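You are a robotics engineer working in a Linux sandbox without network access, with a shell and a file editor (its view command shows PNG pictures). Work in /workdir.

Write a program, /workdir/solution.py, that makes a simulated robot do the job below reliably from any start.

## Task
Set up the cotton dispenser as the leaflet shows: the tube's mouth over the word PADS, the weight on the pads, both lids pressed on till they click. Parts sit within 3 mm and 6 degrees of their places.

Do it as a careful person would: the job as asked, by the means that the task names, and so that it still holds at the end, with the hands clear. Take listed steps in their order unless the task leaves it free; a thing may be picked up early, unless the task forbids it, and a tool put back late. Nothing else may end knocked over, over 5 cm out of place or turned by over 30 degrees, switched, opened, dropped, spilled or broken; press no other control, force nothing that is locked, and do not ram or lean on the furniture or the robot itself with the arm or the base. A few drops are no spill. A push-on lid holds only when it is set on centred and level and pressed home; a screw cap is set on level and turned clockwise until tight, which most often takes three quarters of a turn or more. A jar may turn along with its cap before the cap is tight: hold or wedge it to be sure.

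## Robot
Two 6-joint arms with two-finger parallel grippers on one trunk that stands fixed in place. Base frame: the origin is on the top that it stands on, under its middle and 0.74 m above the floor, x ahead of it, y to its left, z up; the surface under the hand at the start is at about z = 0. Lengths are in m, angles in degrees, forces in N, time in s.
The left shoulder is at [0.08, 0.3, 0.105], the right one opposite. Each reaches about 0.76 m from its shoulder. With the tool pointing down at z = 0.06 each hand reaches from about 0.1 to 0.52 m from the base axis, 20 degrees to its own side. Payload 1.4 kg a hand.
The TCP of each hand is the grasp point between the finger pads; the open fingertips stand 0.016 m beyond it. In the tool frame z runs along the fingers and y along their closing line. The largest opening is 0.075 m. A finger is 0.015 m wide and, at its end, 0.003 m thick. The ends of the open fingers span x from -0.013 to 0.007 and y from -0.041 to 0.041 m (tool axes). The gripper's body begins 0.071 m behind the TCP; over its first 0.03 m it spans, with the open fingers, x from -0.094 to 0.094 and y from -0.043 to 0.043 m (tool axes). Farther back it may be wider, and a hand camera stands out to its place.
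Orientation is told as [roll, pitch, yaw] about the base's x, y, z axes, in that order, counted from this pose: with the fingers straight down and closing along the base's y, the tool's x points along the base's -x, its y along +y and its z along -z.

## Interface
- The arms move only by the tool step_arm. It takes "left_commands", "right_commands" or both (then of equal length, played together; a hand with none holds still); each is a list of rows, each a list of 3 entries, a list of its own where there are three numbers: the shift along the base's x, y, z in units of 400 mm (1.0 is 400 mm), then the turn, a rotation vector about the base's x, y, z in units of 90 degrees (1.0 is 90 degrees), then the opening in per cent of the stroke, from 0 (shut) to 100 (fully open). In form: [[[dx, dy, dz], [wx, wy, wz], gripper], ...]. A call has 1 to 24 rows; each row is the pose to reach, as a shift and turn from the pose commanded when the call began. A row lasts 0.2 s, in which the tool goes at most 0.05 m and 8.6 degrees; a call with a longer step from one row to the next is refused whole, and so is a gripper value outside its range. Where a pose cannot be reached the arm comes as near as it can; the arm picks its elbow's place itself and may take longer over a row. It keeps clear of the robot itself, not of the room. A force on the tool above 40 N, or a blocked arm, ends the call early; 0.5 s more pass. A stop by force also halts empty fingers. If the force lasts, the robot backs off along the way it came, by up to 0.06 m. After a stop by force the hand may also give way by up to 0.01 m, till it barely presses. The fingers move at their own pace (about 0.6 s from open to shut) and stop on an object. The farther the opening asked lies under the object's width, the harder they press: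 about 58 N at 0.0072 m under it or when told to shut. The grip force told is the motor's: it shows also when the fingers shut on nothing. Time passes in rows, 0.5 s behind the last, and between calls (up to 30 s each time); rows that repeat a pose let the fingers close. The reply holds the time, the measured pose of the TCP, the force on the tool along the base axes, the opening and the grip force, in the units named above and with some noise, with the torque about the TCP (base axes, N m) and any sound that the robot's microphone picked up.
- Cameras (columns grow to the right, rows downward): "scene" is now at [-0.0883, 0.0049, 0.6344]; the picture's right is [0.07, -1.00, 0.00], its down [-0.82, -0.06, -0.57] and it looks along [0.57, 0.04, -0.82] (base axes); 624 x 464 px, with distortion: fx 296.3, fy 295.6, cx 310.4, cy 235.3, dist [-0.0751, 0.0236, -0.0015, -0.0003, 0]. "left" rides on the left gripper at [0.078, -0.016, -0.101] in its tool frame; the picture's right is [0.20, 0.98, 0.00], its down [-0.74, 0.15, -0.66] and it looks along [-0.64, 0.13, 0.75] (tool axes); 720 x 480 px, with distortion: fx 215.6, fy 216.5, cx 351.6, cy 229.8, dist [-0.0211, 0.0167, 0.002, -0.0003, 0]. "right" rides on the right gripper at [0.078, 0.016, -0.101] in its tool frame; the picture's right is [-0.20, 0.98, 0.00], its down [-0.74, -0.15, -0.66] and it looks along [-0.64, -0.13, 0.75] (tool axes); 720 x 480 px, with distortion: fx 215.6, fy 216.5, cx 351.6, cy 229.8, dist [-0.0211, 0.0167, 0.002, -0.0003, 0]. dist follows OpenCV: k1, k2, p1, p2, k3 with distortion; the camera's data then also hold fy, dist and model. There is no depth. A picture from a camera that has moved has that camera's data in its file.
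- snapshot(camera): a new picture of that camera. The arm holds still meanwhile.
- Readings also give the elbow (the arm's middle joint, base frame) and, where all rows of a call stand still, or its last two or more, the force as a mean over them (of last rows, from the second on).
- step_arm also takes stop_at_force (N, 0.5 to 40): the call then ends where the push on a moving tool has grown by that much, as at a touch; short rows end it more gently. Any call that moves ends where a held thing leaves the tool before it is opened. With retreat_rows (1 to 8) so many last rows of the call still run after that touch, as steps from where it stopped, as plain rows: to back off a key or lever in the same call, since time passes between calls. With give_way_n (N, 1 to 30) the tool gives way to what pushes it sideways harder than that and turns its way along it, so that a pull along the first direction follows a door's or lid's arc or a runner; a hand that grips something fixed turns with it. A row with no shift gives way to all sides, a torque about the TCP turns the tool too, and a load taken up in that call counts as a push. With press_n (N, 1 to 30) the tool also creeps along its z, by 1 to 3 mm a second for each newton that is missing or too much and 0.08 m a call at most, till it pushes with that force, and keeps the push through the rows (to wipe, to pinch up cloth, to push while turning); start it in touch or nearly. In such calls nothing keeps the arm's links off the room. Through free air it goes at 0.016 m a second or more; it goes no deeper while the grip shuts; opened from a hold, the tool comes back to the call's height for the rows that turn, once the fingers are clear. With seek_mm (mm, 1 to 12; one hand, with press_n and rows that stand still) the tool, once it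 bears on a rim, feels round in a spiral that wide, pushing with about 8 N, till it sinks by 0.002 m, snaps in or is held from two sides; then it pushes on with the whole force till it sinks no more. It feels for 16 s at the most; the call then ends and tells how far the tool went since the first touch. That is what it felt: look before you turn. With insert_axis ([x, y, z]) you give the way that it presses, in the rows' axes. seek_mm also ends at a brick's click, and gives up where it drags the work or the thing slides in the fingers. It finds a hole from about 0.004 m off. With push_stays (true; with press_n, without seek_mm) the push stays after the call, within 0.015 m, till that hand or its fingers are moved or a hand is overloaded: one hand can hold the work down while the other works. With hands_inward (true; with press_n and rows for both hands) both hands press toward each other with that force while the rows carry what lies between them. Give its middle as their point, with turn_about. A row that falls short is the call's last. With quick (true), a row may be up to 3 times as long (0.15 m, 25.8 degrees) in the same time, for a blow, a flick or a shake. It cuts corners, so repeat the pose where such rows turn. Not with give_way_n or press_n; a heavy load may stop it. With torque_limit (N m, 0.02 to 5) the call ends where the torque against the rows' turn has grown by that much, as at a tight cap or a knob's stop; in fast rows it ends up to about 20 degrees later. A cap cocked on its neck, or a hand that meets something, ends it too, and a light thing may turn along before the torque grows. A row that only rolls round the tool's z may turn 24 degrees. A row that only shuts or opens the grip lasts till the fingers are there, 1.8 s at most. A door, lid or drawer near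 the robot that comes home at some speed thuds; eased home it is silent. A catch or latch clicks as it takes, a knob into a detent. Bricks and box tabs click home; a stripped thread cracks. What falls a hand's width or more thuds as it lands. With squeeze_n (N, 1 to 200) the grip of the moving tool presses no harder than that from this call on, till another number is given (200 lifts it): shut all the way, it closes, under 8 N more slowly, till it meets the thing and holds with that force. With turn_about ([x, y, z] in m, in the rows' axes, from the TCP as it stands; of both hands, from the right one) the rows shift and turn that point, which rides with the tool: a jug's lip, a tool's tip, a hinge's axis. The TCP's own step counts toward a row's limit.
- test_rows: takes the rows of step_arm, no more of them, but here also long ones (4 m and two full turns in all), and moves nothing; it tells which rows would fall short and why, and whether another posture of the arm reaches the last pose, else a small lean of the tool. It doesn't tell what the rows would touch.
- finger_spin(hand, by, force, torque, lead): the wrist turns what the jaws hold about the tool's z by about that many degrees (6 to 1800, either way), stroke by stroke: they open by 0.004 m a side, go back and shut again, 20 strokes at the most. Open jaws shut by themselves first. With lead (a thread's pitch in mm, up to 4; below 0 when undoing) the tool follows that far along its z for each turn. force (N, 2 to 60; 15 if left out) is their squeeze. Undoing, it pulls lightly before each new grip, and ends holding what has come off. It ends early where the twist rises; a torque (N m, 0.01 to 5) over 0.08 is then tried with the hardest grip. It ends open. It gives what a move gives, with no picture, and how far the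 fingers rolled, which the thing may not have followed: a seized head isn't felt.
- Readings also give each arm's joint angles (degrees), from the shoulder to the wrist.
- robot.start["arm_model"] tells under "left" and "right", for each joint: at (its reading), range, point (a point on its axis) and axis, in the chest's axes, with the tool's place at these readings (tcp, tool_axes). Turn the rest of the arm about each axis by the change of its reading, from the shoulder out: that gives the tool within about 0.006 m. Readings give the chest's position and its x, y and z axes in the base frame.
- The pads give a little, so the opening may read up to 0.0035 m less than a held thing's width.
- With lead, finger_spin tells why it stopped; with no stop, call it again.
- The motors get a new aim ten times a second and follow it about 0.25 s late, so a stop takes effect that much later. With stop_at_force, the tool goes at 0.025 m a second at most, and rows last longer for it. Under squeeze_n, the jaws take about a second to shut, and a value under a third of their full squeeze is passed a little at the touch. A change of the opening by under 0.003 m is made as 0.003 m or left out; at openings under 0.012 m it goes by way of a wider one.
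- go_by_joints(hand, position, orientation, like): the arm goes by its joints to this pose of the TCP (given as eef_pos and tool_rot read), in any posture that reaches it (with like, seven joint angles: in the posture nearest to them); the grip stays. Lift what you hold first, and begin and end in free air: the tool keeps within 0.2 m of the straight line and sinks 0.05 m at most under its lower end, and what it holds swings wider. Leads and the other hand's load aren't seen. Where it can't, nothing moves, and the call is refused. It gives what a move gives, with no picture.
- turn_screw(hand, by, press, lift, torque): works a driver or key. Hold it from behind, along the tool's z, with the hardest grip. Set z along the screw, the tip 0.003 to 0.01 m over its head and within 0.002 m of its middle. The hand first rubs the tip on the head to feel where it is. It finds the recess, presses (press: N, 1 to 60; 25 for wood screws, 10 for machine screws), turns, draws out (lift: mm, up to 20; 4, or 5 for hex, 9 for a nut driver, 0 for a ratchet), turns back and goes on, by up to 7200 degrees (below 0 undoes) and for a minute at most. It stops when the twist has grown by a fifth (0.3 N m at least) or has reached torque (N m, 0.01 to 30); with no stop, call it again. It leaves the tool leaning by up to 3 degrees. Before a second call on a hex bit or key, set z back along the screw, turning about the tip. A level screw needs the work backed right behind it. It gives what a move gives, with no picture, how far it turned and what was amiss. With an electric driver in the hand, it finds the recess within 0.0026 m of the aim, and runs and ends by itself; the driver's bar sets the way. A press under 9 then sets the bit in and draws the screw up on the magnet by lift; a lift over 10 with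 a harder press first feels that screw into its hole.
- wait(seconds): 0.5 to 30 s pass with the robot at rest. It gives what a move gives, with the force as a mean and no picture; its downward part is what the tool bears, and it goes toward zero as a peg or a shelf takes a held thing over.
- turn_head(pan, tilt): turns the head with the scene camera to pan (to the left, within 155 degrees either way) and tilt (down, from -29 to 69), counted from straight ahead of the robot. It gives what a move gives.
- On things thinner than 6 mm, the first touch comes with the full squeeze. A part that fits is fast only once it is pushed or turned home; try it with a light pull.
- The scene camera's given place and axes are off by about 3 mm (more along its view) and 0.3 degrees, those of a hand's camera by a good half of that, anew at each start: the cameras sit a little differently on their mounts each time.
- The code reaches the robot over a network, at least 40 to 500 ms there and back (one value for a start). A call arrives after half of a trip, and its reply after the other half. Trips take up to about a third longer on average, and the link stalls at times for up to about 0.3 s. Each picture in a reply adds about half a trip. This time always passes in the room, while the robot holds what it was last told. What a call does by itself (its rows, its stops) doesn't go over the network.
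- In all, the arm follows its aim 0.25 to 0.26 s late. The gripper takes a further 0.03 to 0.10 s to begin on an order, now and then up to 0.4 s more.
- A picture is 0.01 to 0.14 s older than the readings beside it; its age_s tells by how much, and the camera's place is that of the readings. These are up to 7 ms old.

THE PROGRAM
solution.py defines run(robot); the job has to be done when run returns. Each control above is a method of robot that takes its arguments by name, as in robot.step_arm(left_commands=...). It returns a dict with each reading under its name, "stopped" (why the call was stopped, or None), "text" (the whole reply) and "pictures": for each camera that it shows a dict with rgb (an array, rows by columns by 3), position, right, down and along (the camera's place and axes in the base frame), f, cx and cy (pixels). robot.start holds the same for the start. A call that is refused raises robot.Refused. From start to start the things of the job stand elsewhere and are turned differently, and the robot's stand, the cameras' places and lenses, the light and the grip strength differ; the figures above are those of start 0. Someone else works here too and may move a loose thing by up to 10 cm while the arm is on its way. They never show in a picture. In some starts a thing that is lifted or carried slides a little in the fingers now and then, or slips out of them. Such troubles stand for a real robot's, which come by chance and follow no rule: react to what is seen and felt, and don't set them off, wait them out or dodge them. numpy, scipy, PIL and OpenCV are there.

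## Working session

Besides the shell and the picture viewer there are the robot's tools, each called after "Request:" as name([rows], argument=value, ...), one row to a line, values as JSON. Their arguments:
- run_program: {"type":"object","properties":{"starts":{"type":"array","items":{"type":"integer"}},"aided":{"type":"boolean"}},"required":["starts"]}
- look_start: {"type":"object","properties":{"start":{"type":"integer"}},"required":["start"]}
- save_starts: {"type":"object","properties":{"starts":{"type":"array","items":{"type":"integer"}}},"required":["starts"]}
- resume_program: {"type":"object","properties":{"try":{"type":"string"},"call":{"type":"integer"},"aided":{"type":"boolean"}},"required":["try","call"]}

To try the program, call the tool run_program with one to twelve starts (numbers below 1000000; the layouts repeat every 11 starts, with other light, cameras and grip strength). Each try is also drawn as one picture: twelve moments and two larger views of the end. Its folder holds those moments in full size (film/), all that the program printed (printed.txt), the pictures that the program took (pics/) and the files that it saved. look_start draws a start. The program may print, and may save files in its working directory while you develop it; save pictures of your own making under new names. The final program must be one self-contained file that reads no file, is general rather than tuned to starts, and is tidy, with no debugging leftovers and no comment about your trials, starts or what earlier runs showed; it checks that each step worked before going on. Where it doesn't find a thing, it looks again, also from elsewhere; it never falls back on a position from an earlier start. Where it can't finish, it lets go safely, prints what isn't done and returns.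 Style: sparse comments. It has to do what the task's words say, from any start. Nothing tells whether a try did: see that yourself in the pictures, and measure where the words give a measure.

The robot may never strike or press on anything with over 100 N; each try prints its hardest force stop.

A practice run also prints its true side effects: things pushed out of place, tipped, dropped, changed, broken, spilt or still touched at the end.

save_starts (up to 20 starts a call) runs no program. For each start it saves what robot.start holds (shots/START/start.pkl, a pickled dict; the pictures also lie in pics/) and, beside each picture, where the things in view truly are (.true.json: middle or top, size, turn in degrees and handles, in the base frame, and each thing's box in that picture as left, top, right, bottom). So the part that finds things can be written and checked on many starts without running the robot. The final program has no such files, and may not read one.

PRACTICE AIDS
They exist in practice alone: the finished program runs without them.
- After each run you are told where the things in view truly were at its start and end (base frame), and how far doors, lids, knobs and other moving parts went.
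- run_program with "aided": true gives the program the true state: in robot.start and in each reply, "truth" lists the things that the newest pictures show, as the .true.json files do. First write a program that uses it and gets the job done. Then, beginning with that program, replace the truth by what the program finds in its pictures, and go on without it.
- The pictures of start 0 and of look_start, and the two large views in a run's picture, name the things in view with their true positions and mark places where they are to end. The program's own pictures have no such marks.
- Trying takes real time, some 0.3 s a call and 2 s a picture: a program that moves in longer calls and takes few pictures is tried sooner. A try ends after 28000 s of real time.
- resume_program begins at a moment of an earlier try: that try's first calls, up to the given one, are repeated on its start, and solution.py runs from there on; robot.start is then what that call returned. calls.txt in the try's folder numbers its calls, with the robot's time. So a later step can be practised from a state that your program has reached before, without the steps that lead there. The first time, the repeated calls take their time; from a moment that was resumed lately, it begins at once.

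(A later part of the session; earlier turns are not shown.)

```bash
cd /workdir && cat src/h_*.py src/i_*.py
```

```text
# ---------------------------------------------------------------- looking

RESTING = sigmas(10, 0.25, 0.1, 12)
MODEL_ERROR = np.diag(sigmas(0.12, 0.2, 0.1, 0.15) ** 2)


def stances(part):
    if part in LEAFLETS:
        return [upright(0, 0, 0, a * DEG) @ LEAFLET_STANCE for a in range(-108, -71, 3)]
    step = {BLOCK: 6, TUBE: 30, TONER: 30}.get(part, 11.25) * DEG
    return [upright(0, 0, 0, a) for a in np.arange(0, max(part.period - 0.01, 0.01), step)]


class Sight:
    """Takes pictures and feeds what they show to the filter."""

    def __init__(self, robot, world, arms):
        self.robot, self.world, self.arms = robot, world, arms

    def take(self, camera):
        return self.prepare(View(camera, self.robot.snapshot(camera=camera)['pictures'][camera]))

    def prepare(self, view):
        world = self.world
        if view.name == 'scene':
            world.told['scene'] = view.told
        else:
            self.arms[view.name].sync(view.told @ inv(world.told[view.name]))
        back = inv(world.pose(view.name))
        around = unit(np.array([d for d in product((-1, 0, 1), repeat=3) if any(d)]))
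        for hand, arm in self.arms.items():
            if hand == view.name:
                for hull in gripper_hulls(arm.width):
                    view.cover(apply(back @ world.pose(arm.tool), hull))
            else:
                centres, radii = balls(hand, (arm.q + world.offset(hand))[None], arm.width)
                for centre, radius in zip(centres[0], radii):
                    view.cover(apply(back @ world.stand(hand), centre + around * max(0.8 * radius, 0.012)))
        return view

    def find_fingers(self, view):
        """Calibrates a hand camera against the fingers in its picture."""
        arm = self.arms[view.name]
        M, H = self.world.relative(view.name, arm.tool)
        fit = view.fit(finger_shape(arm.width), M, H @ self.world.cov @ H.T + MODEL_ERROR, masked=False)
        if fit and fit.quality > 0.6:
            self.world.update(H, fit.info, fit.pull, MODEL_ERROR)

    def find_line(self, view, axis, span, mix, half):
        """Where a line on the table that stands out in the colour mix crosses an axis, or None."""
        far, along = np.arange(*span, 0.003), np.arange(-0.05, 0.55, 0.005)
        P = np.zeros((len(far), len(along), 3))
        P[..., axis], P[..., 1 - axis] = far[:, None], along
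        P = apply(inv(self.world.pose(view.name)), P)
        uv = view.project(P)
        tone = np.where(view.shows(P, uv), np.log(view.sample(uv) + 1) @ mix, np.nan)
        ridge = tone[half:-half] - np.maximum(tone[:-2 * half], tone[2 * half:])
        ridge = np.nan_to_num(ridge.clip(-0.1, 0.15)).mean(1)
        return far[half + ridge.argmax()] if ridge.max() > 0.015 else None

    def screens(self, view, part):
        back = inv(self.world.pose(view.name))
        return [(other.screen, back @ self.world.pose(other)) for other in self.world.parts()
                if other is not part and (other.shape.solids or other is not part.home)]

    def share(self, view, part, M):
        """How much of the part's outline nothing hides."""
        whole = view.outline(part.shape, M, framed=False)
        return len(view.outline(part.shape, M, self.screens(view, part))) / max(len(whole), 1)

    def observe(self, view, part, slack=None):
        """Whether the part shows where it is believed to be; None if that place can't be seen.

        slack is the covariance of a disturbance that it may or may not have met.
        """
        world, screens = self.world, self.screens(view, part)
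        M, H = world.relative(view.name, part)
        if self.share(view, part, M) < (0.12 if part is BLOCK else 0.6 if view.name == 'scene' else 0.3):
            return None
        prior = H @ world.cov @ H.T + 4 * MODEL_ERROR
        fit = view.fit(part.shape, M, prior, screens)
        if slack is not None:
            loose = view.fit(part.shape, M, prior + slack, screens)
            if loose and loose.quality > part.proof and (
                    not fit or loose.quality > fit.quality + 0.04 or fit.strain > 14):
                world.loosen(part, slack)
                fit = loose
        if not fit or fit.quality < part.proof or fit.strain > 40:
            return False
        world.update(H, fit.info, fit.pull, MODEL_ERROR * max(1.0, (np.linalg.norm(M[:3, 3]) / 0.2) ** 2))
        return True

    def candidates(self, view, part, poses, area):
        """Scores and poses of the part's fits to what other parts don't explain, best first."""
        world, camera, covered = self.world, self.world.pose(view.name), view.covered.copy()
        for other in world.parts():
            if other is not part:
                view.cover(apply(inv(camera) @ world.pose(other), other.hull), 1)
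        shape, found = part.shape.on_table(), []
        for T in view.scan(shape, camera, poses, area):
            A, M = adjoint(frame(R=T[:3, :3].T)), inv(camera) @ T
            fit = view.refine(shape, M, A * sigmas(4, 4, 0.7, 3 if part.radius > 0.1 else 12) ** 2 @ A.T, M)
            if fit and fit.count > 20:
                seen, whole = (view.outline(shape, fit.pose, framed=f)[:, 11].sum() + 1 for f in (True, False))
                score = (view.support(shape, fit.pose) + 2 * fit.quality * seen) / 3 / max(seen, 0.7 * whole)
                found.append((score - 0.003 * fit.strain, T))
        view.covered = covered
        return sorted(found, key=lambda f: -f[0])

    def face(self, view, part):
        """Tries a round part at all turns; True if its front fits better at another one."""
        M, _ = self.world.relative(view.name, part)
        turns = upright(0, 0, 0, np.arange(0, 360, 6) * DEG)
        support = [view.support(part.shape, M @ turn) for turn in turns]
        if max(support) > max(support[-1:] + support[:2]) + 2:
            self.world.put(part, self.world.pose(part) @ turns[np.argmax(support)], np.zeros(6))
            self.world.loosen(part, self.world.jolt(part, RESTING))
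            self.observe(view, part)
            return True
        return False

    def search(self, view, part, area, shunned=()):
        """Looks for the part on the table, and enters it if it is found."""
        before = self.world.save()
        for score, T in self.candidates(view, part, stances(part), area):
            within = (area[0] < T[:2, 3]).all() and (T[:2, 3] < area[1]).all()
            if within and score > part.proof - 0.05 and all(np.hypot(*(T[:2, 3] - spot)) > 0.012 for spot in shunned):
                self.world.put(part, T, np.zeros(6))
                self.world.loosen(part, self.world.jolt(part, sigmas(10, 5, 2, 3) if part in LEAFLETS else RESTING))
                if self.observe(view, part):
                    if part in (TUBE, TONER):
                        self.face(view, part)
                    return True
                self.world.restore(before)
        return False


# ---------------------------------------------------------------- planning

PARKED = np.array([0, -40, 15, -60, 0, 0]) * DEG
YAWS = np.arange(0, 360, 7.5) * DEG
TILTS = np.arange(-10, 61, 5) * DEG
ATTITUDES = pointing(YAWS[None, :], TILTS[:, None])
CLUTTER = ((0.03, 0.035), (0.17, 0.125))  # what stands beyond the tape: how far from it, how high
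REGRASP = 3.0
Transfer = namedtuple('Transfer', 'cost arm grasp turn spot')


def grasps(part):
    """Tool poses in the part's frame, by tilt and yaw, with the finger pads on its axis."""
    height = part.tip + (6 * np.cos(TILTS) + 5.5 * np.abs(np.sin(TILTS))) * MM
    return frame(UP * height[:, None, None] - ATTITUDES[..., 2] * 10 * MM, ATTITUDES)


def gape(part):
    return min(part.width + 24 * MM, STROKE)


def hover(part):
    """How far above its grasp the hand is clear of the part."""
    return part.height - part.tip + 0.025


def sunk(part):
    """Height of the part's foot in its home when the fingers let go; wide grips can't follow it in."""
    return max(part.seat[2, 3], part.entry - part.tip + (-15 if part is WEIGHT else 3) * MM)


def depth_into(body, P):
    """Signed distance of points from a part's solids."""
    best = np.inf
    for hx, hy, z0, z1 in body:
        x, y, z = np.abs(P[..., 0]), np.abs(P[..., 1]), np.abs(P[..., 2] - (z0 + z1) / 2) - (z1 - z0) / 2
        d = np.array([x - hx, y - hy, z] if hy else [np.hypot(x, y) - hx, z])
        best = np.minimum(best, np.linalg.norm(d.clip(0), axis=0) + np.minimum(d.max(0), 0))
    return best


class Planner:
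    """Chooses postures and ways that keep clear of everything known."""

    def __init__(self, world, arms):
        self.world, self.arms, self.wall, self.tape = world, arms, 0.7, -0.55

    def table(self):
        return np.array([[0.06, self.tape - 0.005], [0.62, self.wall]])

    def clearance(self, hand, q, width, ignore=(), load=None):
        """Least distance for each posture; load holds the points of a carried part in the tool frame."""
        world = self.world
        P, radii = balls(hand, q + world.offset(hand), width)
        P = apply(world.stand(hand), P)
        if load is not None:
            P, radii = np.concatenate([apply(world.reach(hand, q), load), P], 1), np.r_[np.zeros(len(load)), radii]
        gaps = [P[..., 2] + 0.01, self.wall - P[..., 1], np.hypot(P[..., 0], P[..., 1]) - 0.045]
        for part in world.parts():
            if part not in ignore and world.parent[part] != (hand, 'tool'):
                gaps.append(depth_into(part.body, apply(inv(world.pose(part)), P)))
        other = next(side for side in SIDES if side != hand)
        centres, sizes = balls(other, PARKED[None], STROKE)
        gaps += [np.linalg.norm(P - c, axis=-1) - r - 0.02 for c, r in zip(centres[0, ::3], sizes[::3])]
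        gaps.append(depth_into([(0.06, 0, -0.2, 0.05)], P - ROOTS[other]))
        gaps += [np.hypot((P[..., 1] - self.tape + far).clip(0), (P[..., 2] - high).clip(0)) + 0.01 for far, high in CLUTTER]
        return (np.min(gaps, 0) - radii).min(1)

    def cost(self, hand, poses, width, ignore=(), lifts=(0,)):
        """How awkward each tool pose is, with the ways straight up from it; inf if it won't do."""
        q = self.world.aim(hand, raised(poses.reshape(-1, 4, 4), np.array(lifts)[:, None]))
        slack = leeway(q).min(0)
        able = slack > 2.5 * DEG
        cost = np.full(len(slack), np.inf)
        if able.any():
            gap = np.min([self.clearance(hand, level[able], width, ignore) for level in q], 0)
            room = np.min([elbow_room(hand, level[able], width) for level in q], 0)
            cost[able] = (((q[0, able, 4:] / [50 * DEG, 70 * DEG]) ** 2).sum(1)
                          + (q[0, able, 1].clip(0) / (55 * DEG)) ** 4
                          + ((10 * DEG - slack[able]).clip(0) / (3.5 * DEG)) ** 2
                          + np.where(room > 2 * MM, ((0.016 - room).clip(0) / 0.004) ** 2, np.inf)
                          + np.where(gap > 2 * MM, ((0.022 - gap).clip(0) / 0.005) ** 2, np.inf))
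        return cost.reshape(poses.shape[:-2])

    def transfer(self, part, start, spot=None):
        """The best way to take the part, in one grasp, from start to a spot on the table or else home."""
        G, clear = grasps(part), hover(part)
        goal, rise, ignore = spot, clear, [part]
        if spot is None:
            goal = self.world.pose(part.home) @ upright(*part.seat[:2, 3], sunk(part))
            rise = max(clear, part.entry - sunk(part) + 0.015)
            ignore += [part.home] * (part.home is not BLOCK)
        step = max(1, round(part.period / YAWS[1]))
        bias = ((TILTS - 15 * DEG) / (12 * DEG if part is WEIGHT else 20 * DEG)) ** 2
        options = []
        for hand, arm in self.arms.items():
            take = self.cost(hand, start @ G, gape(part), [part], (0, clear / 2, clear))
            give = self.cost(hand, goal @ G, part.width + 8 * MM, ignore, (0, clear / 2, rise))
            for t, k in product(range(len(TILTS)), range(step if part.period != 90 * DEG else 1)):
                i, j = (k + step * cost[t, k::step].argmin() for cost in (take, give))
                options.append(Transfer(bias[t] + take[t, i] + give[t, j], arm, G[t, i], YAWS[j] - YAWS[i], spot))
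        return min(options, key=lambda option: option.cost)

    def free_spots(self, part):
        world = self.world
        P = np.array(list(product(np.arange(0.2, 0.46, 0.04), np.arange(self.tape + 0.06, self.wall - 0.1, 0.04), [0.01])))
        room = np.min([depth_into(other.body, apply(inv(world.pose(other)), P))
                       for other in world.parts() if other is not part], 0)
        return P[room > part.radius + 0.04, :2]

    def next_move(self, part):
        """The transfer home, or one to a spot from which that is handier."""
        start = self.world.pose(part)
        best = self.transfer(part, start)
        least = best.cost - REGRASP
        for xy, yaw in product(self.free_spots(part), np.arange(0, max(part.period, 0.02) - 0.01, max(part.period / 4, 0.8))):
            spot, detour = upright(*xy, 0, yaw), 3 * np.linalg.norm(xy - start[:2, 3])
            if detour + 0.3 < least:
                first = self.transfer(part, start, spot)
                total = detour + first.cost + (self.transfer(part, spot).cost if first.cost < least else 0)
                if total < least:
                    best, least = first, total
        if np.isinf(best.cost):
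            raise Trouble(f'no arm can bring the {part.name} to its place')
        return best

    def rest_for(self, arm, part):
        """A spot on the table where the arm can put down the part as it holds it."""
        spots = np.array([upright(*xy, 0, yaw) for xy in self.free_spots(part) for yaw in YAWS[::3]])
        far = np.linalg.norm(spots[:, :2, 3] - self.world.pose(part)[:2, 3], axis=1)
        hold = self.world.value[part]
        return self.best([arm.hand], spots @ inv(hold), gape(part), [part], (0, 0.03), lambda hand: 5 * far)[1] @ hold

    def best(self, hands, poses, width, ignore=(), lifts=(0,), bias=lambda hand: 0):
        """The handiest arm and pose among the tool poses."""
        costs = np.array([(self.cost(hand, poses, width, ignore, lifts) + bias(hand)).ravel() for hand in hands])
        h, i = np.unravel_index(costs.argmin(), costs.shape)
        if np.isinf(costs[h, i]):
            raise Trouble('no arm reaches the place')
        return self.arms[list(hands)[h]], poses.reshape(-1, 4, 4)[i]

    def viewpoint(self, hands, point, height):
        """An arm and a pose at the given height from which its camera sees the point."""
        poses = frame(point - ATTITUDES[..., 2] * ((height - point[2]) / np.cos(TILTS))[:, None, None], ATTITUDES)
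        return self.best(hands, poses, STROKE, bias=lambda hand: ((TILTS[:, None] - 10 * DEG) / (20 * DEG)) ** 2)

    def line(self, arm, T):
        """Postures along the straight way to a tool pose."""
        start = self.world.pose(arm.tool)
        way = untwist(inv(start) @ T)
        path = self.world.aim(arm.hand, np.array([start @ twist(way * t) for t in np.linspace(0.125, 1, 8)]))
        if leeway(path).min() < min(0.0, leeway(arm.q) - DEG):
            raise Trouble(f'the {arm.hand} arm has no straight way to its goal')
        return path

    def via(self, hand, q, height, band=(0, 1)):
        """A posture like q with the tool at the given height, drawn into a band round the shoulder."""
        T = forward(hand, q)
        out = (T[:3, 3] - ROOTS[hand]) * [1, 1, 0]
        point = ROOTS[hand] * [1, 1, 0] + unit(out) * np.clip(np.linalg.norm(out), *band) + UP * height
        leans = spin(2, q[0]) @ spin(1, -np.arange(0, 60, 2) * DEG) @ spin(2, -q[0])
        postures = inverse(hand, frame(point, leans @ T[:3, :3]))
        able = leeway(postures) > 4 * DEG
        return postures[able.argmax()] if able.any() else q

    def route(self, arm, goal):
        """Postures along a way to the goal posture."""
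        world, hand = self.world, arm.hand
        load = arm.load() and apply(world.value[arm.load()], arm.load().hull)
        heights = forward(hand, np.array([arm.q, goal]))[:, 2, 3]
        ways = [[arm.q, goal]]
        for rise, band in product((0.02, 0.05, 0.08, 0.12, 0.16, 0.21), ((0, 1), (0.22, 0.4), (0.25, 0.3))):
            stops = [self.via(hand, q, max(z, heights.min() + rise), band) for q, z in zip(ways[0], heights)]
            ways.append([arm.q, *stops, goal])
        rated = []
        for stops in ways:
            path = np.vstack([np.linspace(a, b, int(np.abs(b - a).max() / (2.5 * DEG)) + 2)[1:]
                              for a, b in zip(stops, stops[1:])])
            T = world.reach(hand, path)
            low = apply(T, TIP[None] if load is None else load)[..., 2].min(1)
            gap = np.minimum(self.clearance(hand, path, arm.width, load=load), elbow_room(hand, path, arm.width) + 0.002)
            length = np.linalg.norm(np.diff(T[:, :3, 3], axis=0), axis=1).sum()
            if gap.min() > min(0.006, gap[0] - 0.002, gap[-1] - 0.002):
                risk = 300 * ((0.035 - gap).clip(0) ** 2).sum() + 50 * ((0.05 - low).clip(0) ** 2).sum()
                rated.append((length + risk, path))
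        for _, path in sorted(rated, key=lambda way: way[0])[:8]:
            if arm.can_reach(path[::-(len(path) // 8 + 1)][::-1]):
                return path
        raise Trouble(f'the {hand} arm finds no free way')
```

```bash
cd /workdir && cat src/j_*.py src/k_*.py src/l_*.py; cat dev/layer.py dev/build.sh
```

```text
# ---------------------------------------------------------------- moving the hands

class Hands:
    """Moves a tool, or the part in it, to poses of the filter's world. One arm is out at a time."""

    SCATTER = np.array([0.09, 0, 0.3, 0.2, 0.08, 0.15]) * DEG

    def __init__(self, world, arms, planner):
        self.world, self.arms, self.planner = world, arms, planner

    def park(self, but=None):
        for arm in self.arms.values():
            if arm is not but and np.abs(arm.q - PARKED).max() > 5 * DEG:
                arm.follow(self.planner.route(arm, PARKED), 0.04)

    def travel(self, arm, T):
        self.park(but=arm)
        arm.follow(self.planner.route(arm, self.world.aim(arm.hand, T)), 0.025 if arm.load() else 0.035)

    def slide(self, arm, T, free=True):
        arm.follow(self.planner.line(arm, T), 0.012 if free else 0.006, free)

    def rise(self, arm, height):
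        z = arm.pose[2, 3]
        arm.follow([self.planner.via(arm.hand, arm.q, z + height * t) for t in (0.25, 0.5, 0.75, 1)], 0.012)

    def miss(self, arm, key, goal):
        """How far the tool or the held part is from the goal, and how each joint would move it."""
        T = self.world.pose(key)
        J = jacobian(arm.hand, arm.q + self.world.offset(arm.hand), (inv(self.world.pose(arm.tool)) @ T)[:3, 3])
        return np.r_[(goal - T)[:3, 3], rotvec(goal[:3, :3] @ T[:3, :3].T)], J

    def trim(self, arm, key, goal, tolerance, lenience=1.3):
        """Sets the other joints so that the shoulder alone leads to the goal. True if they were set."""
        for stroke in range(8):
            error, J = self.miss(arm, key, goal)
            weigh = (np.eye(6) - np.outer(J[:, 1] / J[2, 1], np.eye(6)[2])) / tolerance[:, None]
            error, J = weigh @ error, weigh @ J
            worst = max(np.hypot(*error[:2]), np.hypot(*error[3:5]), abs(error[5]))
            if worst < (0.8 + 0.1 * stroke if stroke else lenience):
                break
            options = []
            for joints in (list(c) for n in range(1, 6) for c in combinations((0, 2, 3, 4, 5), n)):
                turn, A = np.zeros(6), J[:, joints]
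                turn[joints] = np.linalg.solve(A.T @ A + np.eye(len(joints)) / (3 * DEG) ** 2, A.T @ error)
                left = np.r_[error - J @ turn, turn / (3 * DEG)]
                options.append((left @ left + 0.3 * np.linalg.norm(A * self.SCATTER[joints]), turn))
            turn = min(options, key=lambda option: option[0])[1]
            arm.stroke(arm.q + turn, (turn != 0) * np.where(arm.heading, arm.heading, 1))
        return stroke == 0

    def lower(self, arm, key, goal, slack):
        """Turns the shoulder till the goal's height is near or something bears; gives the rest."""
        for extra in (0.1 * DEG, 0.35 * DEG, 0.6 * DEG):
            error, J = self.miss(arm, key, goal)
            if -error[2] > slack:
                arm.bow(error[2] / J[2, 1] + extra)
        return -self.miss(arm, key, goal)[0][2]


# ---------------------------------------------------------------- keeping track of the parts

NUDGED = sigmas(4, 0.1, 0.05, 4)
SLIPPED = np.array([2.5 * MM, 0.2 * MM, 2.5 * MM, 0.4 * DEG, 4 * DEG, 0.4 * DEG])
SEARCH_ORDER = (BLOCK, TONER, BUDS, ROUND_LID, SQUARE_LID, PADS, TUBE, JAR, WEIGHT)


class Scout:
    """Finds the parts, and finds them again when they have moved."""

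    def __init__(self, robot, world, sight, planner, hands):
        self.robot, self.world, self.sight, self.planner, self.hands = robot, world, sight, planner, hands
        self.shunned = {part: [] for part in SEARCH_ORDER}

    def slack(self, part):
        """Covariance of what may have happened to the part unnoticed."""
        world = self.world
        if world.parent[part] is None:
            return world.jolt(part, NUDGED)
        if isinstance(world.parent[part], Part):
            return None
        A = adjoint(inv(world.value[part]) @ frame(TIP / 2))
        return A * SLIPPED ** 2 @ A.T + np.diag(sigmas(0, 0, 0, 2) ** 2)

    def sees(self, view, part):
        return self.sight.observe(view, part, self.slack(part))

    def review(self, view, parts=SEARCH_ORDER):
        """Checks the loose parts against a picture, and searches it for those not in their place."""
        for part in parts:
            if part not in self.world.value:
                self.sight.search(view, part, self.planner.table(), self.shunned[part])
            elif self.world.parent[part] is None and self.sees(view, part) is False:
                around = self.world.pose(part)[:2, 3] + [[-0.12], [0.12]]
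                self.sight.search(view, part, around, self.shunned[part])

    def lose(self, part):
        self.shunned[part] = self.shunned[part][-3:] + [self.world.pose(part)[:2, 3]]
        self.world.forget(part)

    def look(self, arm, part):
        """Updates the block, the part and its home from the hand's camera; whether the part shows."""
        world, view = self.world, self.sight.take(arm.hand)
        if self.sees(view, BLOCK) is False:
            before = world.pose(BLOCK)
            self.review(self.sight.take('scene'), [BLOCK])
            if np.abs(world.pose(BLOCK) - before)[:3, 3].max() > 6 * MM:
                raise Trouble('the block has moved')
        if world.parent[part] is not None and part.home is not BLOCK:
            self.sees(view, part.home)
        seen = self.sees(view, part)
        if seen is False and world.parent[part] is None:
            around = world.pose(part)[:2, 3] + [[-0.12], [0.12]]
            if not self.sight.search(view, part, around):
                self.lose(part)
            raise Trouble(f'the {part.name} is not where it was')
        if seen and part in (TUBE, TONER) and world.parent[part] is None and self.sight.face(view, part):
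            raise Trouble(f'the {part.name} faces another way')
        return seen

    def view_of(self, point, hands=SIDES):
        arm, T = self.planner.viewpoint(hands, np.r_[point[:2], 0], 0.175)
        self.hands.travel(arm, T)
        return self.sight.take(arm.hand)

    def views(self, near):
        """Pictures of the table from ever more places, beginning near a point."""
        self.hands.park()
        yield self.sight.take('scene')
        points = product((0.2, 0.42), np.linspace(self.planner.tape + 0.08, self.planner.wall - 0.15, 3))
        for point in sorted(points, key=lambda point: np.linalg.norm(point - near)):
            with suppress(Trouble):
                yield self.view_of(point)
        self.hands.park()
        for pan in (30, -30, 0):
            self.robot.turn_head(pan=pan, tilt=58)
            yield self.sight.take('scene')

    def find(self, part):
        if part in self.world.value:
            return
        near = (self.shunned[part] or [ROOTS['left'][:2]])[-1]
        for k, view in enumerate(self.views(near)):
            area = self.planner.table() - [[0, 0.1 * (k > 3)], [0, 0]]
            if self.sight.search(view, part, area, self.shunned[part] * (view.name == 'scene')):
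                return
        raise Trouble(f'the {part.name} is nowhere to be seen')

    def survey(self):
        """Maps the table, calibrates each arm on the block, and makes sure of the clear parts."""
        sight, planner, view = self.sight, self.planner, self.sight.take('scene')
        planner.wall = sight.find_line(view, 1, (0.39, 0.9), -MIXES[BRIGHT], 10) or planner.wall
        planner.tape = sight.find_line(view, 1, (-0.6, 0), MIXES[BAMBOO], 6) or planner.tape
        for leaflet in LEAFLETS:
            sight.search(view, leaflet, np.array([[0.42, -0.75], [0.7, 0.45]]))
        self.review(view)
        self.find(BLOCK)
        for hand, clear in (('right', JAR), ('left', TUBE)):
            if not self.sees(self.view_of(self.world.pose(BLOCK)[:3, 3], [hand]), BLOCK):
                raise Trouble(f'the {hand} camera does not find the block')
            self.find(clear)
            view = self.view_of(self.world.pose(clear)[:3, 3])
            if not self.sees(view, clear):
                self.lose(clear)
                self.review(view, [clear])
        for part in SEARCH_ORDER:
            self.find(part)


# ---------------------------------------------------------------- the job

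class Job:
    def __init__(self, robot):
        self.robot, self.world = robot, World()
        self.arms = {hand: Arm(robot, hand, self.world) for hand in SIDES}
        self.sight = Sight(robot, self.world, self.arms)
        self.planner = Planner(self.world, self.arms)
        self.hands = Hands(self.world, self.arms, self.planner)
        self.scout = Scout(robot, self.world, self.sight, self.planner, self.hands)
        self.done, self.clicked = [], []

    def begin(self):
        for hand, arm in self.arms.items():
            self.sight.find_fingers(View(hand, self.robot.start['pictures'][hand]))
            lift = [self.planner.via(hand, arm.q, arm.pose[2, 3] + dz) for dz in (0.02, 0.04, 0.06, 0.08)]
            arm.follow(lift + [PARKED])
        self.persist(self.scout.survey)

    def pick(self, part, plan):
        world, hands, arm = self.world, self.hands, plan.arm

        def grasp(lift=0.0):
            return raised(world.pose(part) @ plan.grasp, lift)

        arm.grip(gape(part))
        hands.travel(arm, grasp(hover(part)))
        self.scout.look(arm, part)
        hands.slide(arm, grasp(6 * MM))
        self.scout.look(arm, part)
        hands.trim(arm, arm.tool, grasp(), sigmas(0.9 if part.width < 0.03 else 1.4, 1, 3, 2.5))
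        hands.lower(arm, arm.tool, grasp(), 2 * MM)
        arm.grip(0, part.squeeze)
        if not arm.grips(part):
            raise Trouble(f'the fingers did not close on the {part.name}')
        world.attach(part, arm.tool)
        world.loosen(part, world.jolt(part, sigmas(1, 0.3, 0.7, 2), part.tip))
        hands.rise(arm, hover(part))

    def set_down(self, arm, part, spot):
        world, hands = self.world, self.hands
        hands.travel(arm, raised(spot, 0.025) @ inv(world.value[part]))
        self.scout.look(arm, part)
        hands.slide(arm, raised(spot, 4 * MM) @ inv(world.value[part]))
        hands.lower(arm, part, spot, MM)
        arm.grip(gape(part))
        world.attach(part, None)
        world.loosen(part, world.jolt(part, sigmas(1.5, 3, 3, 2)))
        world.assume(None, part, upright(*world.pose(part)[:2, 3], 0, yaw_of(world.pose(part))), RESTING)
        hands.rise(arm, hover(part))

    def insert(self, arm, part, turn):
        world, hands = self.world, self.hands

        def goal(height):
            return world.pose(part.home) @ upright(*part.seat[:2, 3], height, turn)

        def tool(height):
            return goal(height) @ inv(world.value[part])

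        def short_of(height):
            return (world.pose(part) - goal(height))[2, 3]

        def enter():
            for k in range(4):
                if not self.scout.look(arm, part):
                    raise Trouble(f'the {part.name} does not show in the fingers')
                if not 2 * MM < short_of(part.entry) < 8 * MM:
                    hands.slide(arm, tool(part.entry + 5.5 * MM))
                    hands.trim(arm, part, goal(part.entry), tolerance)
                elif hands.trim(arm, part, goal(part.entry), tolerance, 1.1 + 0.2 * k):
                    break
            if hands.lower(arm, part, goal(part.entry - 4.5 * MM), 2 * MM) > 2.5 * MM:
                return False
            for height in sorted({max(sunk(part), part.entry - 0.015), sunk(part)}, reverse=True):
                if short_of(height) > 6 * MM:
                    hands.slide(arm, tool(height), free=False)
                if hands.lower(arm, part, goal(height), 1.8 * MM) > 5 * MM:
                    return False
            self.scout.look(arm, part)
            return short_of(sunk(part)) < 3.5 * MM

        tolerance = sigmas(0.5 * part.play / MM, 1, 1.6, 0.9 if part.period == 90 * DEG else 1.8 if part.period else 8)
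        hands.travel(arm, tool(part.entry + 0.015))
        arm.heard = ''
        for _ in range(4):
            if enter():
                break
            hands.rise(arm, 0.01 - min(short_of(part.entry), 0))
        else:
            raise Trouble(f'the {part.name} does not go into the {part.home.name}')
        arm.grip(part.width + 8 * MM)
        world.attach(part, part.home)
        spread = sigmas(0.6 * part.play / MM, 1.5, 0.5, 2)
        world.put(part, part.seat @ upright(0, 0, 0, yaw_of(world.value[part])), spread, part.home)
        hands.rise(arm, max(part.height, part.entry - sunk(part)) - part.tip + 0.02)
        self.scout.look(arm, part)
        if arm.heard_click():
            self.clicked.append(part)

    def seated(self, part):
        if part not in self.world.value or self.world.parent[part] is not part.home:
            return False
        T = inv(part.seat) @ self.world.value[part]
        return T[2, 3] < 3 * MM and lean_of(T) < 5 * DEG and abs(wrap(yaw_of(T), part.period or DEG)) < 4.5 * DEG

    def install(self, part):
        for _ in range(4):
            if self.seated(part):
                return
            self.scout.review(self.sight.take('scene'), [p for p in SEARCH_ORDER if p in self.world.value])
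            self.scout.find(part)
            plan = self.planner.next_move(part)
            self.pick(part, plan)
            if plan.spot is None:
                self.insert(plan.arm, part, plan.turn)
            else:
                self.set_down(plan.arm, part, plan.spot @ upright(0, 0, 0, plan.turn))
        raise Trouble(f'the {part.name} does not sit right')

    def press(self, lid):
        """Bears down on the knob with the shut fingertips, ever harder, till the lid clicks."""
        world, hands = self.world, self.hands

        def knob():
            return apply(world.pose(lid), UP * lid.height)

        def lever(hand):
            _, joints, axes = skeleton(hand, np.nan_to_num(world.aim(hand, poses)))
            return (np.cross(axes, knob() - joints)[..., 3:, 2] ** 2).sum(-1) / 0.01 ** 2

        corner = np.where(TILTS > 0, -5.5, 5)[:, None, None] * MM * ATTITUDES[..., 0] + ATTITUDES @ TIP
        poses = frame(knob() - corner, ATTITUDES)
        arm, T = self.planner.best(SIDES, poses, 0, [lid, lid.home], (0, 0.02), lever)
        T = frame(-knob()) @ T
        arm.grip(0)
        hands.travel(arm, frame(knob() + UP * 0.02) @ T)
        if not self.scout.look(arm, lid) or not self.seated(lid):
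            raise Trouble(f'the {lid.name} does not lie level')
        hands.slide(arm, frame(knob() + UP * 5 * MM) @ T)
        hands.trim(arm, arm.tool, frame(knob()) @ T, sigmas(1, 1, 3, 5))
        hands.lower(arm, arm.tool, frame(knob()) @ T, 2 * MM)
        arm.heard = ''
        for push in (9, 14, 19, 24, 29):
            arm.bow(0.3 * DEG, push)
            if arm.heard_click():
                self.clicked.append(lid)
                return hands.rise(arm, 0.025)
        raise Trouble(f'the {lid.name} did not click')

    def step(self, part):
        self.install(part)
        if part in LIDS and part not in self.clicked:
            self.press(part)

    def recover(self):
        """Frees the hands and takes them out of the way."""
        for arm in self.arms.values():
            part = arm.load()
            if part and not arm.grips(part):
                self.world.forget(part)
            if not part and arm.opening == 0 and arm.width > 3 * MM:
                arm.grip(arm.width + 0.012)
            if arm.pose[2, 3] < 0.22:
                self.hands.rise(arm, 0.02 if arm.load() else 0.05)
            if arm.load():
                self.set_down(arm, part, self.planner.rest_for(arm, part))
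        self.hands.park()

    def persist(self, action, *args):
        for attempt in range(6):
            try:
                if attempt:
                    self.recover()
                return action(*args)
            except Trouble as trouble:
                print(f'Setback: {trouble}.')
                reason = trouble
        raise reason

    def work(self):
        if BLOCK not in self.world.value:
            self.begin()
        for part in STEPS[len(self.done):]:
            self.persist(self.step, part)
            self.done.append(part)
        self.hands.park()


def run(robot):
    job = Job(robot)
    try:
        job.work()
    except Trouble as trouble:
        print('Not done:', ', '.join(part.name for part in STEPS if part not in job.done), f'({trouble}).')


# ================================================================ dev layer
import pickle, time, io, traceback
np.set_printoptions(precision=2, suppress=True, linewidth=190)
ALLP = LEAFLETS + [BLOCK] + list(STEPS)
TN = {'dispenser block': BLOCK, 'pad tube': TUBE, 'cotton pad stack': PADS, 'steel weight': WEIGHT, 'round bamboo lid': ROUND_LID, 'square bud jar': JAR, 'cotton bud sheaf': BUDS, 'square bamboo lid': SQUARE_LID, 'toner bottle': TONER}
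class D: bad = 0; out = None; n = 0; t = 0; truth = {}; t0 = time.time(); recs = []; job = None; last = None; pic = None
def L(*a):
    if D.out: print(f'[{D.n} {D.t:.0f}]', *a, file=D.out, flush=True)
class Pk(pickle.Pickler):
    def persistent_id(s, o):
        if isinstance(o, Part): return ALLP.index(o)
        if isinstance(o, Spy): return -1
class Up(pickle.Unpickler):
    robot = None
    def persistent_load(s, i): return s.robot if i < 0 else ALLP[i]
def dumps(o):
    f = io.BytesIO(); Pk(f).dump(o); return f.getvalue()
def loads(b, robot=None):
    u = Up(io.BytesIO(b)); u.robot = robot; return u.load()
def plain(o): return {k: v for k, v in vars(o).items() if k not in ('robot', 'world', 'arms', 'sight', 'planner', 'view', 'hands', 'scout')}
def pieces(job): return dict(job=job, world=job.world, planner=job.planner, sight=job.sight, scout=job.scout, **job.arms)
def state(job): return dumps({k: plain(o) for k, o in pieces(job).items()})
def restore(b, robot):
    job = Job.__new__(Job); job.robot = robot; job.world = World(); job.arms = {}
    for h in SIDES:
        a = job.arms[h] = Arm.__new__(Arm); a.robot, a.world = robot, job.world
    job.sight = Sight(robot, job.world, job.arms); job.planner = Planner(job.world, job.arms)
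    job.hands = Hands(job.world, job.arms, job.planner); job.scout = Scout(robot, job.world, job.sight, job.planner, job.hands); job.clicked = []
    S = loads(b, robot)
    for k, o in pieces(job).items(): vars(o).update(S.get(k, {}))
    return job
class Spy:
    def __init__(s, r): s.r = r; s.start = r.start; s.Refused = r.Refused; s.note(r.start)
    def note(s, rep):
        D.t = rep.get('time_s', D.t)
        tr = rep.get('truth') or []
        for t in (tr['things'] if isinstance(tr, dict) and 'things' in tr else tr):
            if isinstance(t, dict) and t.get('name') in TN: D.truth[TN[t['name']]] = dict(t, n=D.n)
    def __getattr__(s, name):
        def call(**kw):
            D.n += 1
            rep = getattr(s.r, name)(**kw); s.note(rep)
            if name == 'snapshot':
                D.pic = D.n
                p = dict(rep['pictures'][kw['camera']]); p['rgb'] = cv2.imencode('.png', np.asarray(p['rgb'], np.uint8))[1]
                D.recs.append(dict(n=D.n, kind='pic', cam=kw['camera'], pic=p, state=state(D.job), truth=dumps(D.truth)))
            elif name != 'test_rows':
                D.last = rep
                D.recs.append(dict(n=D.n, kind=name, kw=kw, rep={k: v for k, v in rep.items() if k not in ('pictures', 'truth')}))
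                odd = [l for l in rep['text'].split('\n') if not l.startswith(('time_s', 'left_', 'right_', 'chest', 'head', 'left joints', 'right joints')) and l.strip()]
                if rep['stopped'] or odd: L('!!', name, rep['stopped'], odd)
            elif 'fall short' in rep['text']: L('  short:', rep['text'][:170].replace('\n', ' '))
            return rep
        return call
def hook(cls, name):
    def deco(f):
        if hasattr(cls, name):
            orig = getattr(cls, name)
            setattr(cls, name, lambda s, *a, **k: f(lambda: orig(s, *a, **k), s, *a, **k))
    return deco
def mmdeg(v): return np.r_[v[:3] / MM, v[3:] / DEG]
def vs_truth(w, part):
    t = D.truth.get(part)
    if not t or part not in w.value: return ''
    T = w.pose(part); c = apply(T, UP * part.height / 2)
    return 'err%s %s %.1f' % ('' if t['n'] == D.pic else '(old)', ((c - t['centre']) / MM).round(1), wrap(yaw_of(T) - t.get('yaw', 0) * DEG, part.period or 1e-6) / DEG)
FITS = []
@hook(View, 'fit')
def _(go, s, *a, **k):
    f = go(); FITS.append(f); return f
@hook(Sight, 'observe')
def _(go, s, view, part, *a, **k):
    FITS.clear(); M = s.world.relative(view.name, part)[0]; R = s.world.pose(part)[:3, :3]
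    r = go(); d = untwist(inv(M) @ s.world.relative(view.name, part)[0])
    L('    obs', view.name, part.name, r, ' '.join('q%.2f s%.0f n%d' % (f.quality, f.strain, f.count) if f else '-' for f in FITS), 'd', mmdeg(np.r_[R @ d[:3], R @ d[3:]]).round(1), vs_truth(s.world, part))
    D.recs.append(dict(n=D.pic, kind='obs', part=ALLP.index(part), res=r, before=M, after=s.world.relative(view.name, part)[0], fits=[f and tuple(f) for f in FITS]))
    return r
@hook(Sight, 'search')
def _(go, s, view, part, *a, **k):
    t = time.time(); r = go(); L('  search', view.name, part.name, r, '%.1fs' % (time.time() - t), vs_truth(s.world, part)); return r
@hook(Sight, 'candidates')
def _(go, s, *a, **k):
    r = go(); L('    cands', [(round(float(c[0]), 2), *(c[1][:2, 3] * 1000).round().astype(int).tolist()) for c in r[:4]]); return r
@hook(Sight, 'find_fingers')
def _(go, s, view):
    FITS.clear(); go(); L('fingers', view.name, [f and round(f.quality, 2) for f in FITS], mmdeg(untwist(s.world.value[view.name])))
@hook(Arm, 'follow')
def _(go, s, path, *a, **k):
    go(); L('   follow', s.hand, 'to', (s.q / DEG).round(), 'miss', (s.q - path[-1]) / DEG, 'mm', ((s.pose - forward(s.hand, np.array(path[-1])))[:3, 3] / MM).round(1), 'F', s.force)
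@hook(Arm, 'stroke')
def _(go, s, goal, way):
    q = s.q; go(); L('   stroke', way.astype(int), 'by', (goal - q) / DEG, 'miss', (s.q - goal) / DEG)
@hook(Arm, 'bow')
def _(go, s, angle, push=0):
    q = s.q; go(); L('   bow %.2f push %.0f' % (angle / DEG, push), 'moved', (s.q - q) / DEG, 'F', s.force)
@hook(Arm, 'grip')
def _(go, s, *a, **k):
    go(); L('   grip', a, 'width %.1f' % (s.width / MM), D.last[s.hand + '_grip_force'])
@hook(Hands, 'trim')
def _(go, s, arm, key, goal, *a, **k):
    def e():
        e, J = s.miss(arm, key, goal); r = e - J[:, 1] * e[2] / J[2, 1]; r[2] = e[2]; return mmdeg(r)
    e0 = e(); r = go(); L('  trim', e0, '->', e()); return r
@hook(Hands, 'lower')
def _(go, s, arm, key, goal, *a, **k):
    r = go(); L('  lower rest', mmdeg(-s.miss(arm, key, goal)[0])); return r
for nm in ('pick', 'insert', 'press', 'step', 'recover', 'set_down'):
    @hook(Job, nm)
    def _(go, s, *a, nm=nm, **k):
        part = next((x for x in a if isinstance(x, Part)), None)
        if nm == 'recover':
            D.bad += 1; open(f'ck_{D.n}.pkl', 'wb').write(state(s))
            if D.bad > 5: raise KeyboardInterrupt
        L('==', nm, part and part.name, 'real %.0fs' % (time.time() - D.t0))
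        if nm == 'step':
            open(f'ck_{D.n}.pkl', 'wb').write(state(s))
            if STEPS.index(part) >= UNTIL: raise KeyboardInterrupt
        try: r = go()
        except Trouble as t: L('TROUBLE', nm, t); raise
        if nm in ('insert', 'press') and part in D.truth and BLOCK in D.truth:
            b = D.truth[BLOCK]; t = D.truth[part]
            L('== true in block', (spin(2, -b['yaw'] * DEG) @ (np.array(t['centre']) - b['centre']) / MM).round(1), 'yaw', round(wrap((t.get('yaw', 0) - b['yaw']) * DEG, part.period or 1e-6) / DEG, 1), 'est in home', mmdeg(untwist(s.world.value[part])) if part in s.world.value else None)
        return r
_run, _init = run, Job.__init__
def run(robot):
    D.out = open('out.txt', 'w'); spy = Spy(robot)
    def init(s, r):
        if RESUME:
            vars(s).update(vars(restore(open(RESUME, 'rb').read(), spy))); D.n = int(RESUME.split('_')[-1][:-4])
        else: _init(s, r)
        D.job = s
    Job.__init__ = init
    try: _run(spy)
    except KeyboardInterrupt: pass
    except Exception: L(traceback.format_exc()); print(traceback.format_exc()[-600:])
    finally:
        L('END real %.0fs' % (time.time() - D.t0)); pickle.dump(D.recs, open('log.pkl', 'wb'))
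#!/bin/bash
# usage: build.sh [until] [resume checkpoint] [extra file]
cd /workdir
{ cat src/*.py; echo; echo "UNTIL, RESUME = ${1:-9}, '${2:+/workdir/$2}'"; cat dev/layer.py; [ -n "$3" ] && cat $3; } > solution.py
python -c "import solution"
```

```bash
cd /workdir && for s in 1 2 3; do echo "--- $s"; grep "==\|TROUBLE\|!!\|END" runs/016_start$s/out.txt | sed 's/  */ /g' | cut -c1-170; done; cat dev/ed.py dev/o.py dev/rb.py
```

```text
--- 1
[17 58] == step tube real 82s
[18 58] == pick tube real 84s
[27 72] == insert tube real 98s
[45 100] == true in block [-62.1 -0.1 59. ] yaw 0.0 est in home [-61.75 0.06 14.91 0.17 0.39 -0.35]
[45 100] == step pad stack real 133s
[46 100] == pick pad stack real 135s
[56 117] == insert pad stack real 151s
[69 138] == true in block [-62.4 0.9 51. ] yaw 0.0 est in home [ 0.86 0.12 18.08 -0.35 -0.14 74.57]
[69 138] == step weight real 181s
[70 138] == pick weight real 183s
[80 155] == insert weight real 199s
[105 195] == true in block [-63.3 0.6 95. ] yaw 0.0 est in home [-1.21 0.51 84.12 -0.12 0.17 74.88]
[105 195] == step round lid real 257s
[106 195] == pick round lid real 258s
[118 215] == insert round lid real 280s
[132 236] == true in block [-62.1 -0.1 126. ] yaw -0.0 est in home [ 0.2 0.31 111.61 -0.05 0.02 52.34]
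[132 236] == press round lid real 311s
[141 250] !! step_arm None ['heard: snap']
[142 252] == true in block [-62.1 -0.1 125. ] yaw -0.0 est in home [ 0.26 0.43 111.65 0.06 0.02 52.34]
[142 252] == step jar real 327s
[143 252] == pick jar real 329s
[157 276] == insert jar real 351s
[177 308] == true in block [ 6.3 -0.4 44. ] yaw 2.0 est in home [ 6.47 -0.55 13.87 0.28 -0.04 -88.95]
[177 308] == step bud sheaf real 401s
[178 308] == pick bud sheaf real 403s
[188 327] == insert bud sheaf real 422s
[208 361] == true in block [ 6.8 -2.3 42. ] yaw -0.0 est in home [ 0. 0. 6. -0. -0. -119.75]
[208 361] == step square lid real 477s
[209 361] == pick square lid real 479s
[222 384] == insert square lid real 503s
[265 448] TROUBLE insert the square lid does not go into the jar
[265 448] TROUBLE step the square lid does not go into the jar
[265 448] == recover None real 608s
[266 450] == set_down square lid real 612s
[277 470] == step square lid real 634s
[278 470] == pick square lid real 636s
[290 490] == insert square lid real 658s
[305 513] == true in block [ 6.1 0.6 96. ] yaw 1.0 est in home [-0.63 -0.02 81.64 0.1 0.03 -0.25]
[305 513] == press square lid real 694s
[313 525] !! step_arm None ['heard: snap']
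[314 527] == true in block [ 6.3 -0.4 95. ] yaw 1.0 est in home [-0.87 -0.01 81.73 0.11 0.01 -0.2 ]
[314 527] == step toner real 710s
[315 527] == pick toner real 711s
[328 551] == insert toner real 730s
[353 591] == true in block [66. 1.1 53. ] yaw -1.0 est in home [66.32 0.16 14.28 0.25 0.13 -0.75]
[355 596] END real 782s
--- 2
[40 120] == recover None real 149s
[81 217] == step tube real 265s
[82 217] == pick tube real 268s
[91 234] == insert tube real 285s
[128 298] == true in block [-62.4 0.1 59. ] yaw 0.0 est in home [-62.35 -0.35 16.23 -1.01 0.01 -0.59]
[128 298] == step pad stack real 371s
[129 298] == pick pad stack real 374s
[139 317] == insert pad stack real 394s
[161 354] == true in block [-60.7 -1. 51. ] yaw 0.0 est in home [ 1.12 0.1 17.06 -0.02 0.08 30.11]
[161 354] == step weight real 446s
[162 354] == pick weight real 449s
[174 377] == insert weight real 471s
[191 404] == true in block [-61.9 0.9 95. ] yaw -0.0 est in home [ 0. 0. 84. 0. 0. 29.91]
[191 404] == step round lid real 509s
[192 404] == pick round lid real 510s
[204 427] == insert round lid real 530s
[233 476] == true in block [-62.4 0.1 126. ] yaw 0.0 est in home [ 0.75 0.47 111.2 -0.2 0.13 -29.94]
[233 476] == press round lid real 595s
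[241 490] !! step_arm None ['heard: snap']
[242 492] == true in block [-62.4 0.1 125. ] yaw 0.0 est in home [ 0.92 0.45 111.4 -0.35 0.28 -29.94]
[242 492] == step jar real 612s
[243 492] == pick jar real 615s
[256 517] == insert jar real 640s
[273 548] == true in block [ 6.4 0.7 44. ] yaw 1.0 est in home [ 6.24 -0.29 13.85 0.7 -0.01 -178.94]
[273 548] == step bud sheaf real 684s
[274 548] == pick bud sheaf real 686s
[286 571] == insert bud sheaf real 706s
[303 603] == true in block [ 2.8 0.6 42. ] yaw -0.0 est in home [ 2.55 -0.46 6.71 -0.16 -0.29 -22.34]
[303 603] == step square lid real 746s
[304 603] == pick square lid real 748s
[317 630] == insert square lid real 770s
[329 649] == true in block [ 6.4 0.7 96. ] yaw 1.0 est in home [-0.57 -0.07 81.2 0.26 -0.47 -0.57]
[329 649] == press square lid real 798s
[337 662] !! step_arm None ['heard: snap']
[338 665] == true in block [ 5.8 -0.1 95. ] yaw 1.0 est in home [-0.52 -0.05 81.6 0.24 -0.52 -0.6 ]
[338 665] == step toner real 810s
[339 665] == pick toner real 812s
[351 689] == insert toner real 829s
[370 722] == true in block [66. 0. 53.] yaw -1.0 est in home [66.02 -0.65 13.56 0.26 -0.01 0.32]
[372 727] END real 865s
--- 3
[42 113] == step tube real 145s
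[43 113] == pick tube real 147s
[53 129] == insert tube real 162s
[76 166] == true in block [-62. 0.2 59. ] yaw 0.0 est in home [-61.35 -0.58 14.56 0.1 0.41 -0.06]
[76 166] == step pad stack real 211s
[77 166] == pick pad stack real 214s
[88 186] == insert pad stack real 232s
[106 215] == true in block [-62. 2.2 51. ] yaw 0.0 est in home [ 0.69 0.96 18.16 -0.32 -0.12 14.71]
[106 215] == step weight real 276s
[107 215] == pick weight real 278s
[121 240] == insert weight real 302s
[137 265] == true in block [-62. 1.2 95. ] yaw 0.0 est in home [-0.13 0.88 84.29 -0.18 0.09 37.25]
[137 265] == step round lid real 335s
[138 265] == pick round lid real 337s
[150 287] == insert round lid real 357s
[163 305] == true in block [-62. 0.2 126. ] yaw 0.0 est in home [ 0.02 0.3 112.06 -0.01 -0.05 22.59]
[163 305] == press round lid real 388s
[173 322] !! step_arm None ['heard: snap']
[174 324] == true in block [-62. 0.2 125. ] yaw 0.0 est in home [ 0.15 0.46 112.18 0.06 0.11 22.59]
[174 324] == step jar real 411s
[175 324] == pick jar real 428s
[188 363] == insert jar real 465s
[208 395] == true in block [ 6. -0.2 44. ] yaw 1.0 est in home [ 6.74 -0.53 13.98 -0.12 -0.09 90.43]
[208 395] == step bud sheaf real 511s
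[209 395] == pick bud sheaf real 513s
[223 424] == insert bud sheaf real 540s
[241 454] == true in block [ 9.1 2.7 42. ] yaw -0.0 est in home [ 0. 0. 6. 0. 0. -7.72]
[241 454] == step square lid real 582s
[242 454] == pick square lid real 584s
[254 472] == insert square lid real 604s
[275 506] == true in block [ 6. -0.2 96. ] yaw 0.0 est in home [ 0.06 0.27 81.5 0.07 -0.07 89.75]
[275 506] == press square lid real 659s
[284 522] !! step_arm None ['heard: snap']
[285 524] == true in block [ 6. -0.2 95. ] yaw 0.0 est in home [ 0.21 0.15 81.44 0.12 -0.45 89.73]
[285 524] == step toner real 682s
[286 524] == pick toner real 683s
[298 546] == insert toner real 703s
[320 585] TROUBLE insert the toner does not show in the fingers
[320 585] TROUBLE step the toner does not show in the fingers
[320 585] == recover None real 749s
[321 588] == set_down toner real 752s
[331 608] == step toner real 769s
[332 608] == pick toner real 771s
[346 633] !! step_arm stopped in row 8 (left hand): the held thing left the tool; the commanded pose is now the measured one ['stopped in row 8 (left hand): the held thin
[346 633] TROUBLE pick the left arm was stopped (stopped in row 8 (left hand): the held thing left the tool; the commanded pose is now the measured one)
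[346 633] TROUBLE step the left arm was stopped (stopped in row 8 (left hand): the held thing left the tool; the commanded pose is now the measured one)
[346 633] == recover None real 793s
[349 640] == step toner real 799s
[351 640] == pick toner real 805s
[355 649] TROUBLE pick the toner is not where it was
[355 649] TROUBLE step the toner is not where it was
[355 649] == recover None real 812s
[358 658] == step toner real 817s
[359 658] == pick toner real 818s
[370 678] !! step_arm stopped in row 7 (left hand): the held thing left the tool; the commanded pose is now the measured one ['stopped in row 7 (left hand): the held thin
[370 678] TROUBLE pick the left arm was stopped (stopped in row 7 (left hand): the held thing left the tool; the commanded pose is now the measured one)
[370 678] TROUBLE step the left arm was stopped (stopped in row 7 (left hand): the held thing left the tool; the commanded pose is now the measured one)
[370 678] == recover None real 832s
[373 686] == step toner real 836s
[375 686] == pick toner real 841s
[379 695] TROUBLE pick the toner faces another way
[379 695] TROUBLE step the toner faces another way
[379 695] == recover None real 847s
[382 703] == step toner real 851s
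[383 703] == pick toner real 852s
[386 708] TROUBLE pick the toner faces another way
[386 708] TROUBLE step the toner faces another way
[386 708] END real 856s
def sub(name,*pairs):
    import glob
    p=glob.glob(f'/workdir/src/{name}*.py')[0] if '/' not in name else '/workdir/'+name
    s=open(p).read()
    for a,b in zip(pairs[::2],pairs[1::2]):
        assert s.count(a)==1,(p,s.count(a),a)
        s=s.replace(a,b)
    open(p,'w').write(s)
# usage: o.py run size cols n[:partindex] ...  overlays of the fits
exec(open('dev/rb.py').read())
R=recs(sys.argv[1]);tiles=[]
for a in sys.argv[4:]:
    n,*k=a.split(':');n=int(n)
    r=next(r for r in R if r['kind']=='pic' and r['n']==n);j=job_at(r);v=j.sight.prepare(view_of(r))
    O=[o for o in R if o['kind']=='obs' and o['n']==n and (not k or ALLP[o['part']].name.startswith(tuple(k[0].split(','))))]
    im=draw(v,[(ALLP[o['part']].shape,o['after']) for o in O],size=int(sys.argv[2]),crop=bool(k),r=0 if k[1:] else 8)
    if r['cam']!='scene': im=im[::-1,::-1].copy()
    cv2.putText(im,a,(3,14),0,.5,(0,255,0));tiles.append(im)
sheet(tiles,int(sys.argv[3]))
exec(open('/workdir/dev/base.py').read())
UNTIL,RESUME=9,''
exec(open('/workdir/dev/layer.py').read())
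def recs(run): return pickle.load(open(glob.glob(f'/workdir/runs/{run}*/log.pkl')[0],'rb'))
def view_of(r):
    p=dict(r['pic']);p['rgb']=cv2.imdecode(p['rgb'],1);return View(r['cam'],p)
def job_at(r):
    j=restore(r['state'],None)
    for a in j.arms.values(): a.can_reach=lambda q:True
    return j
```

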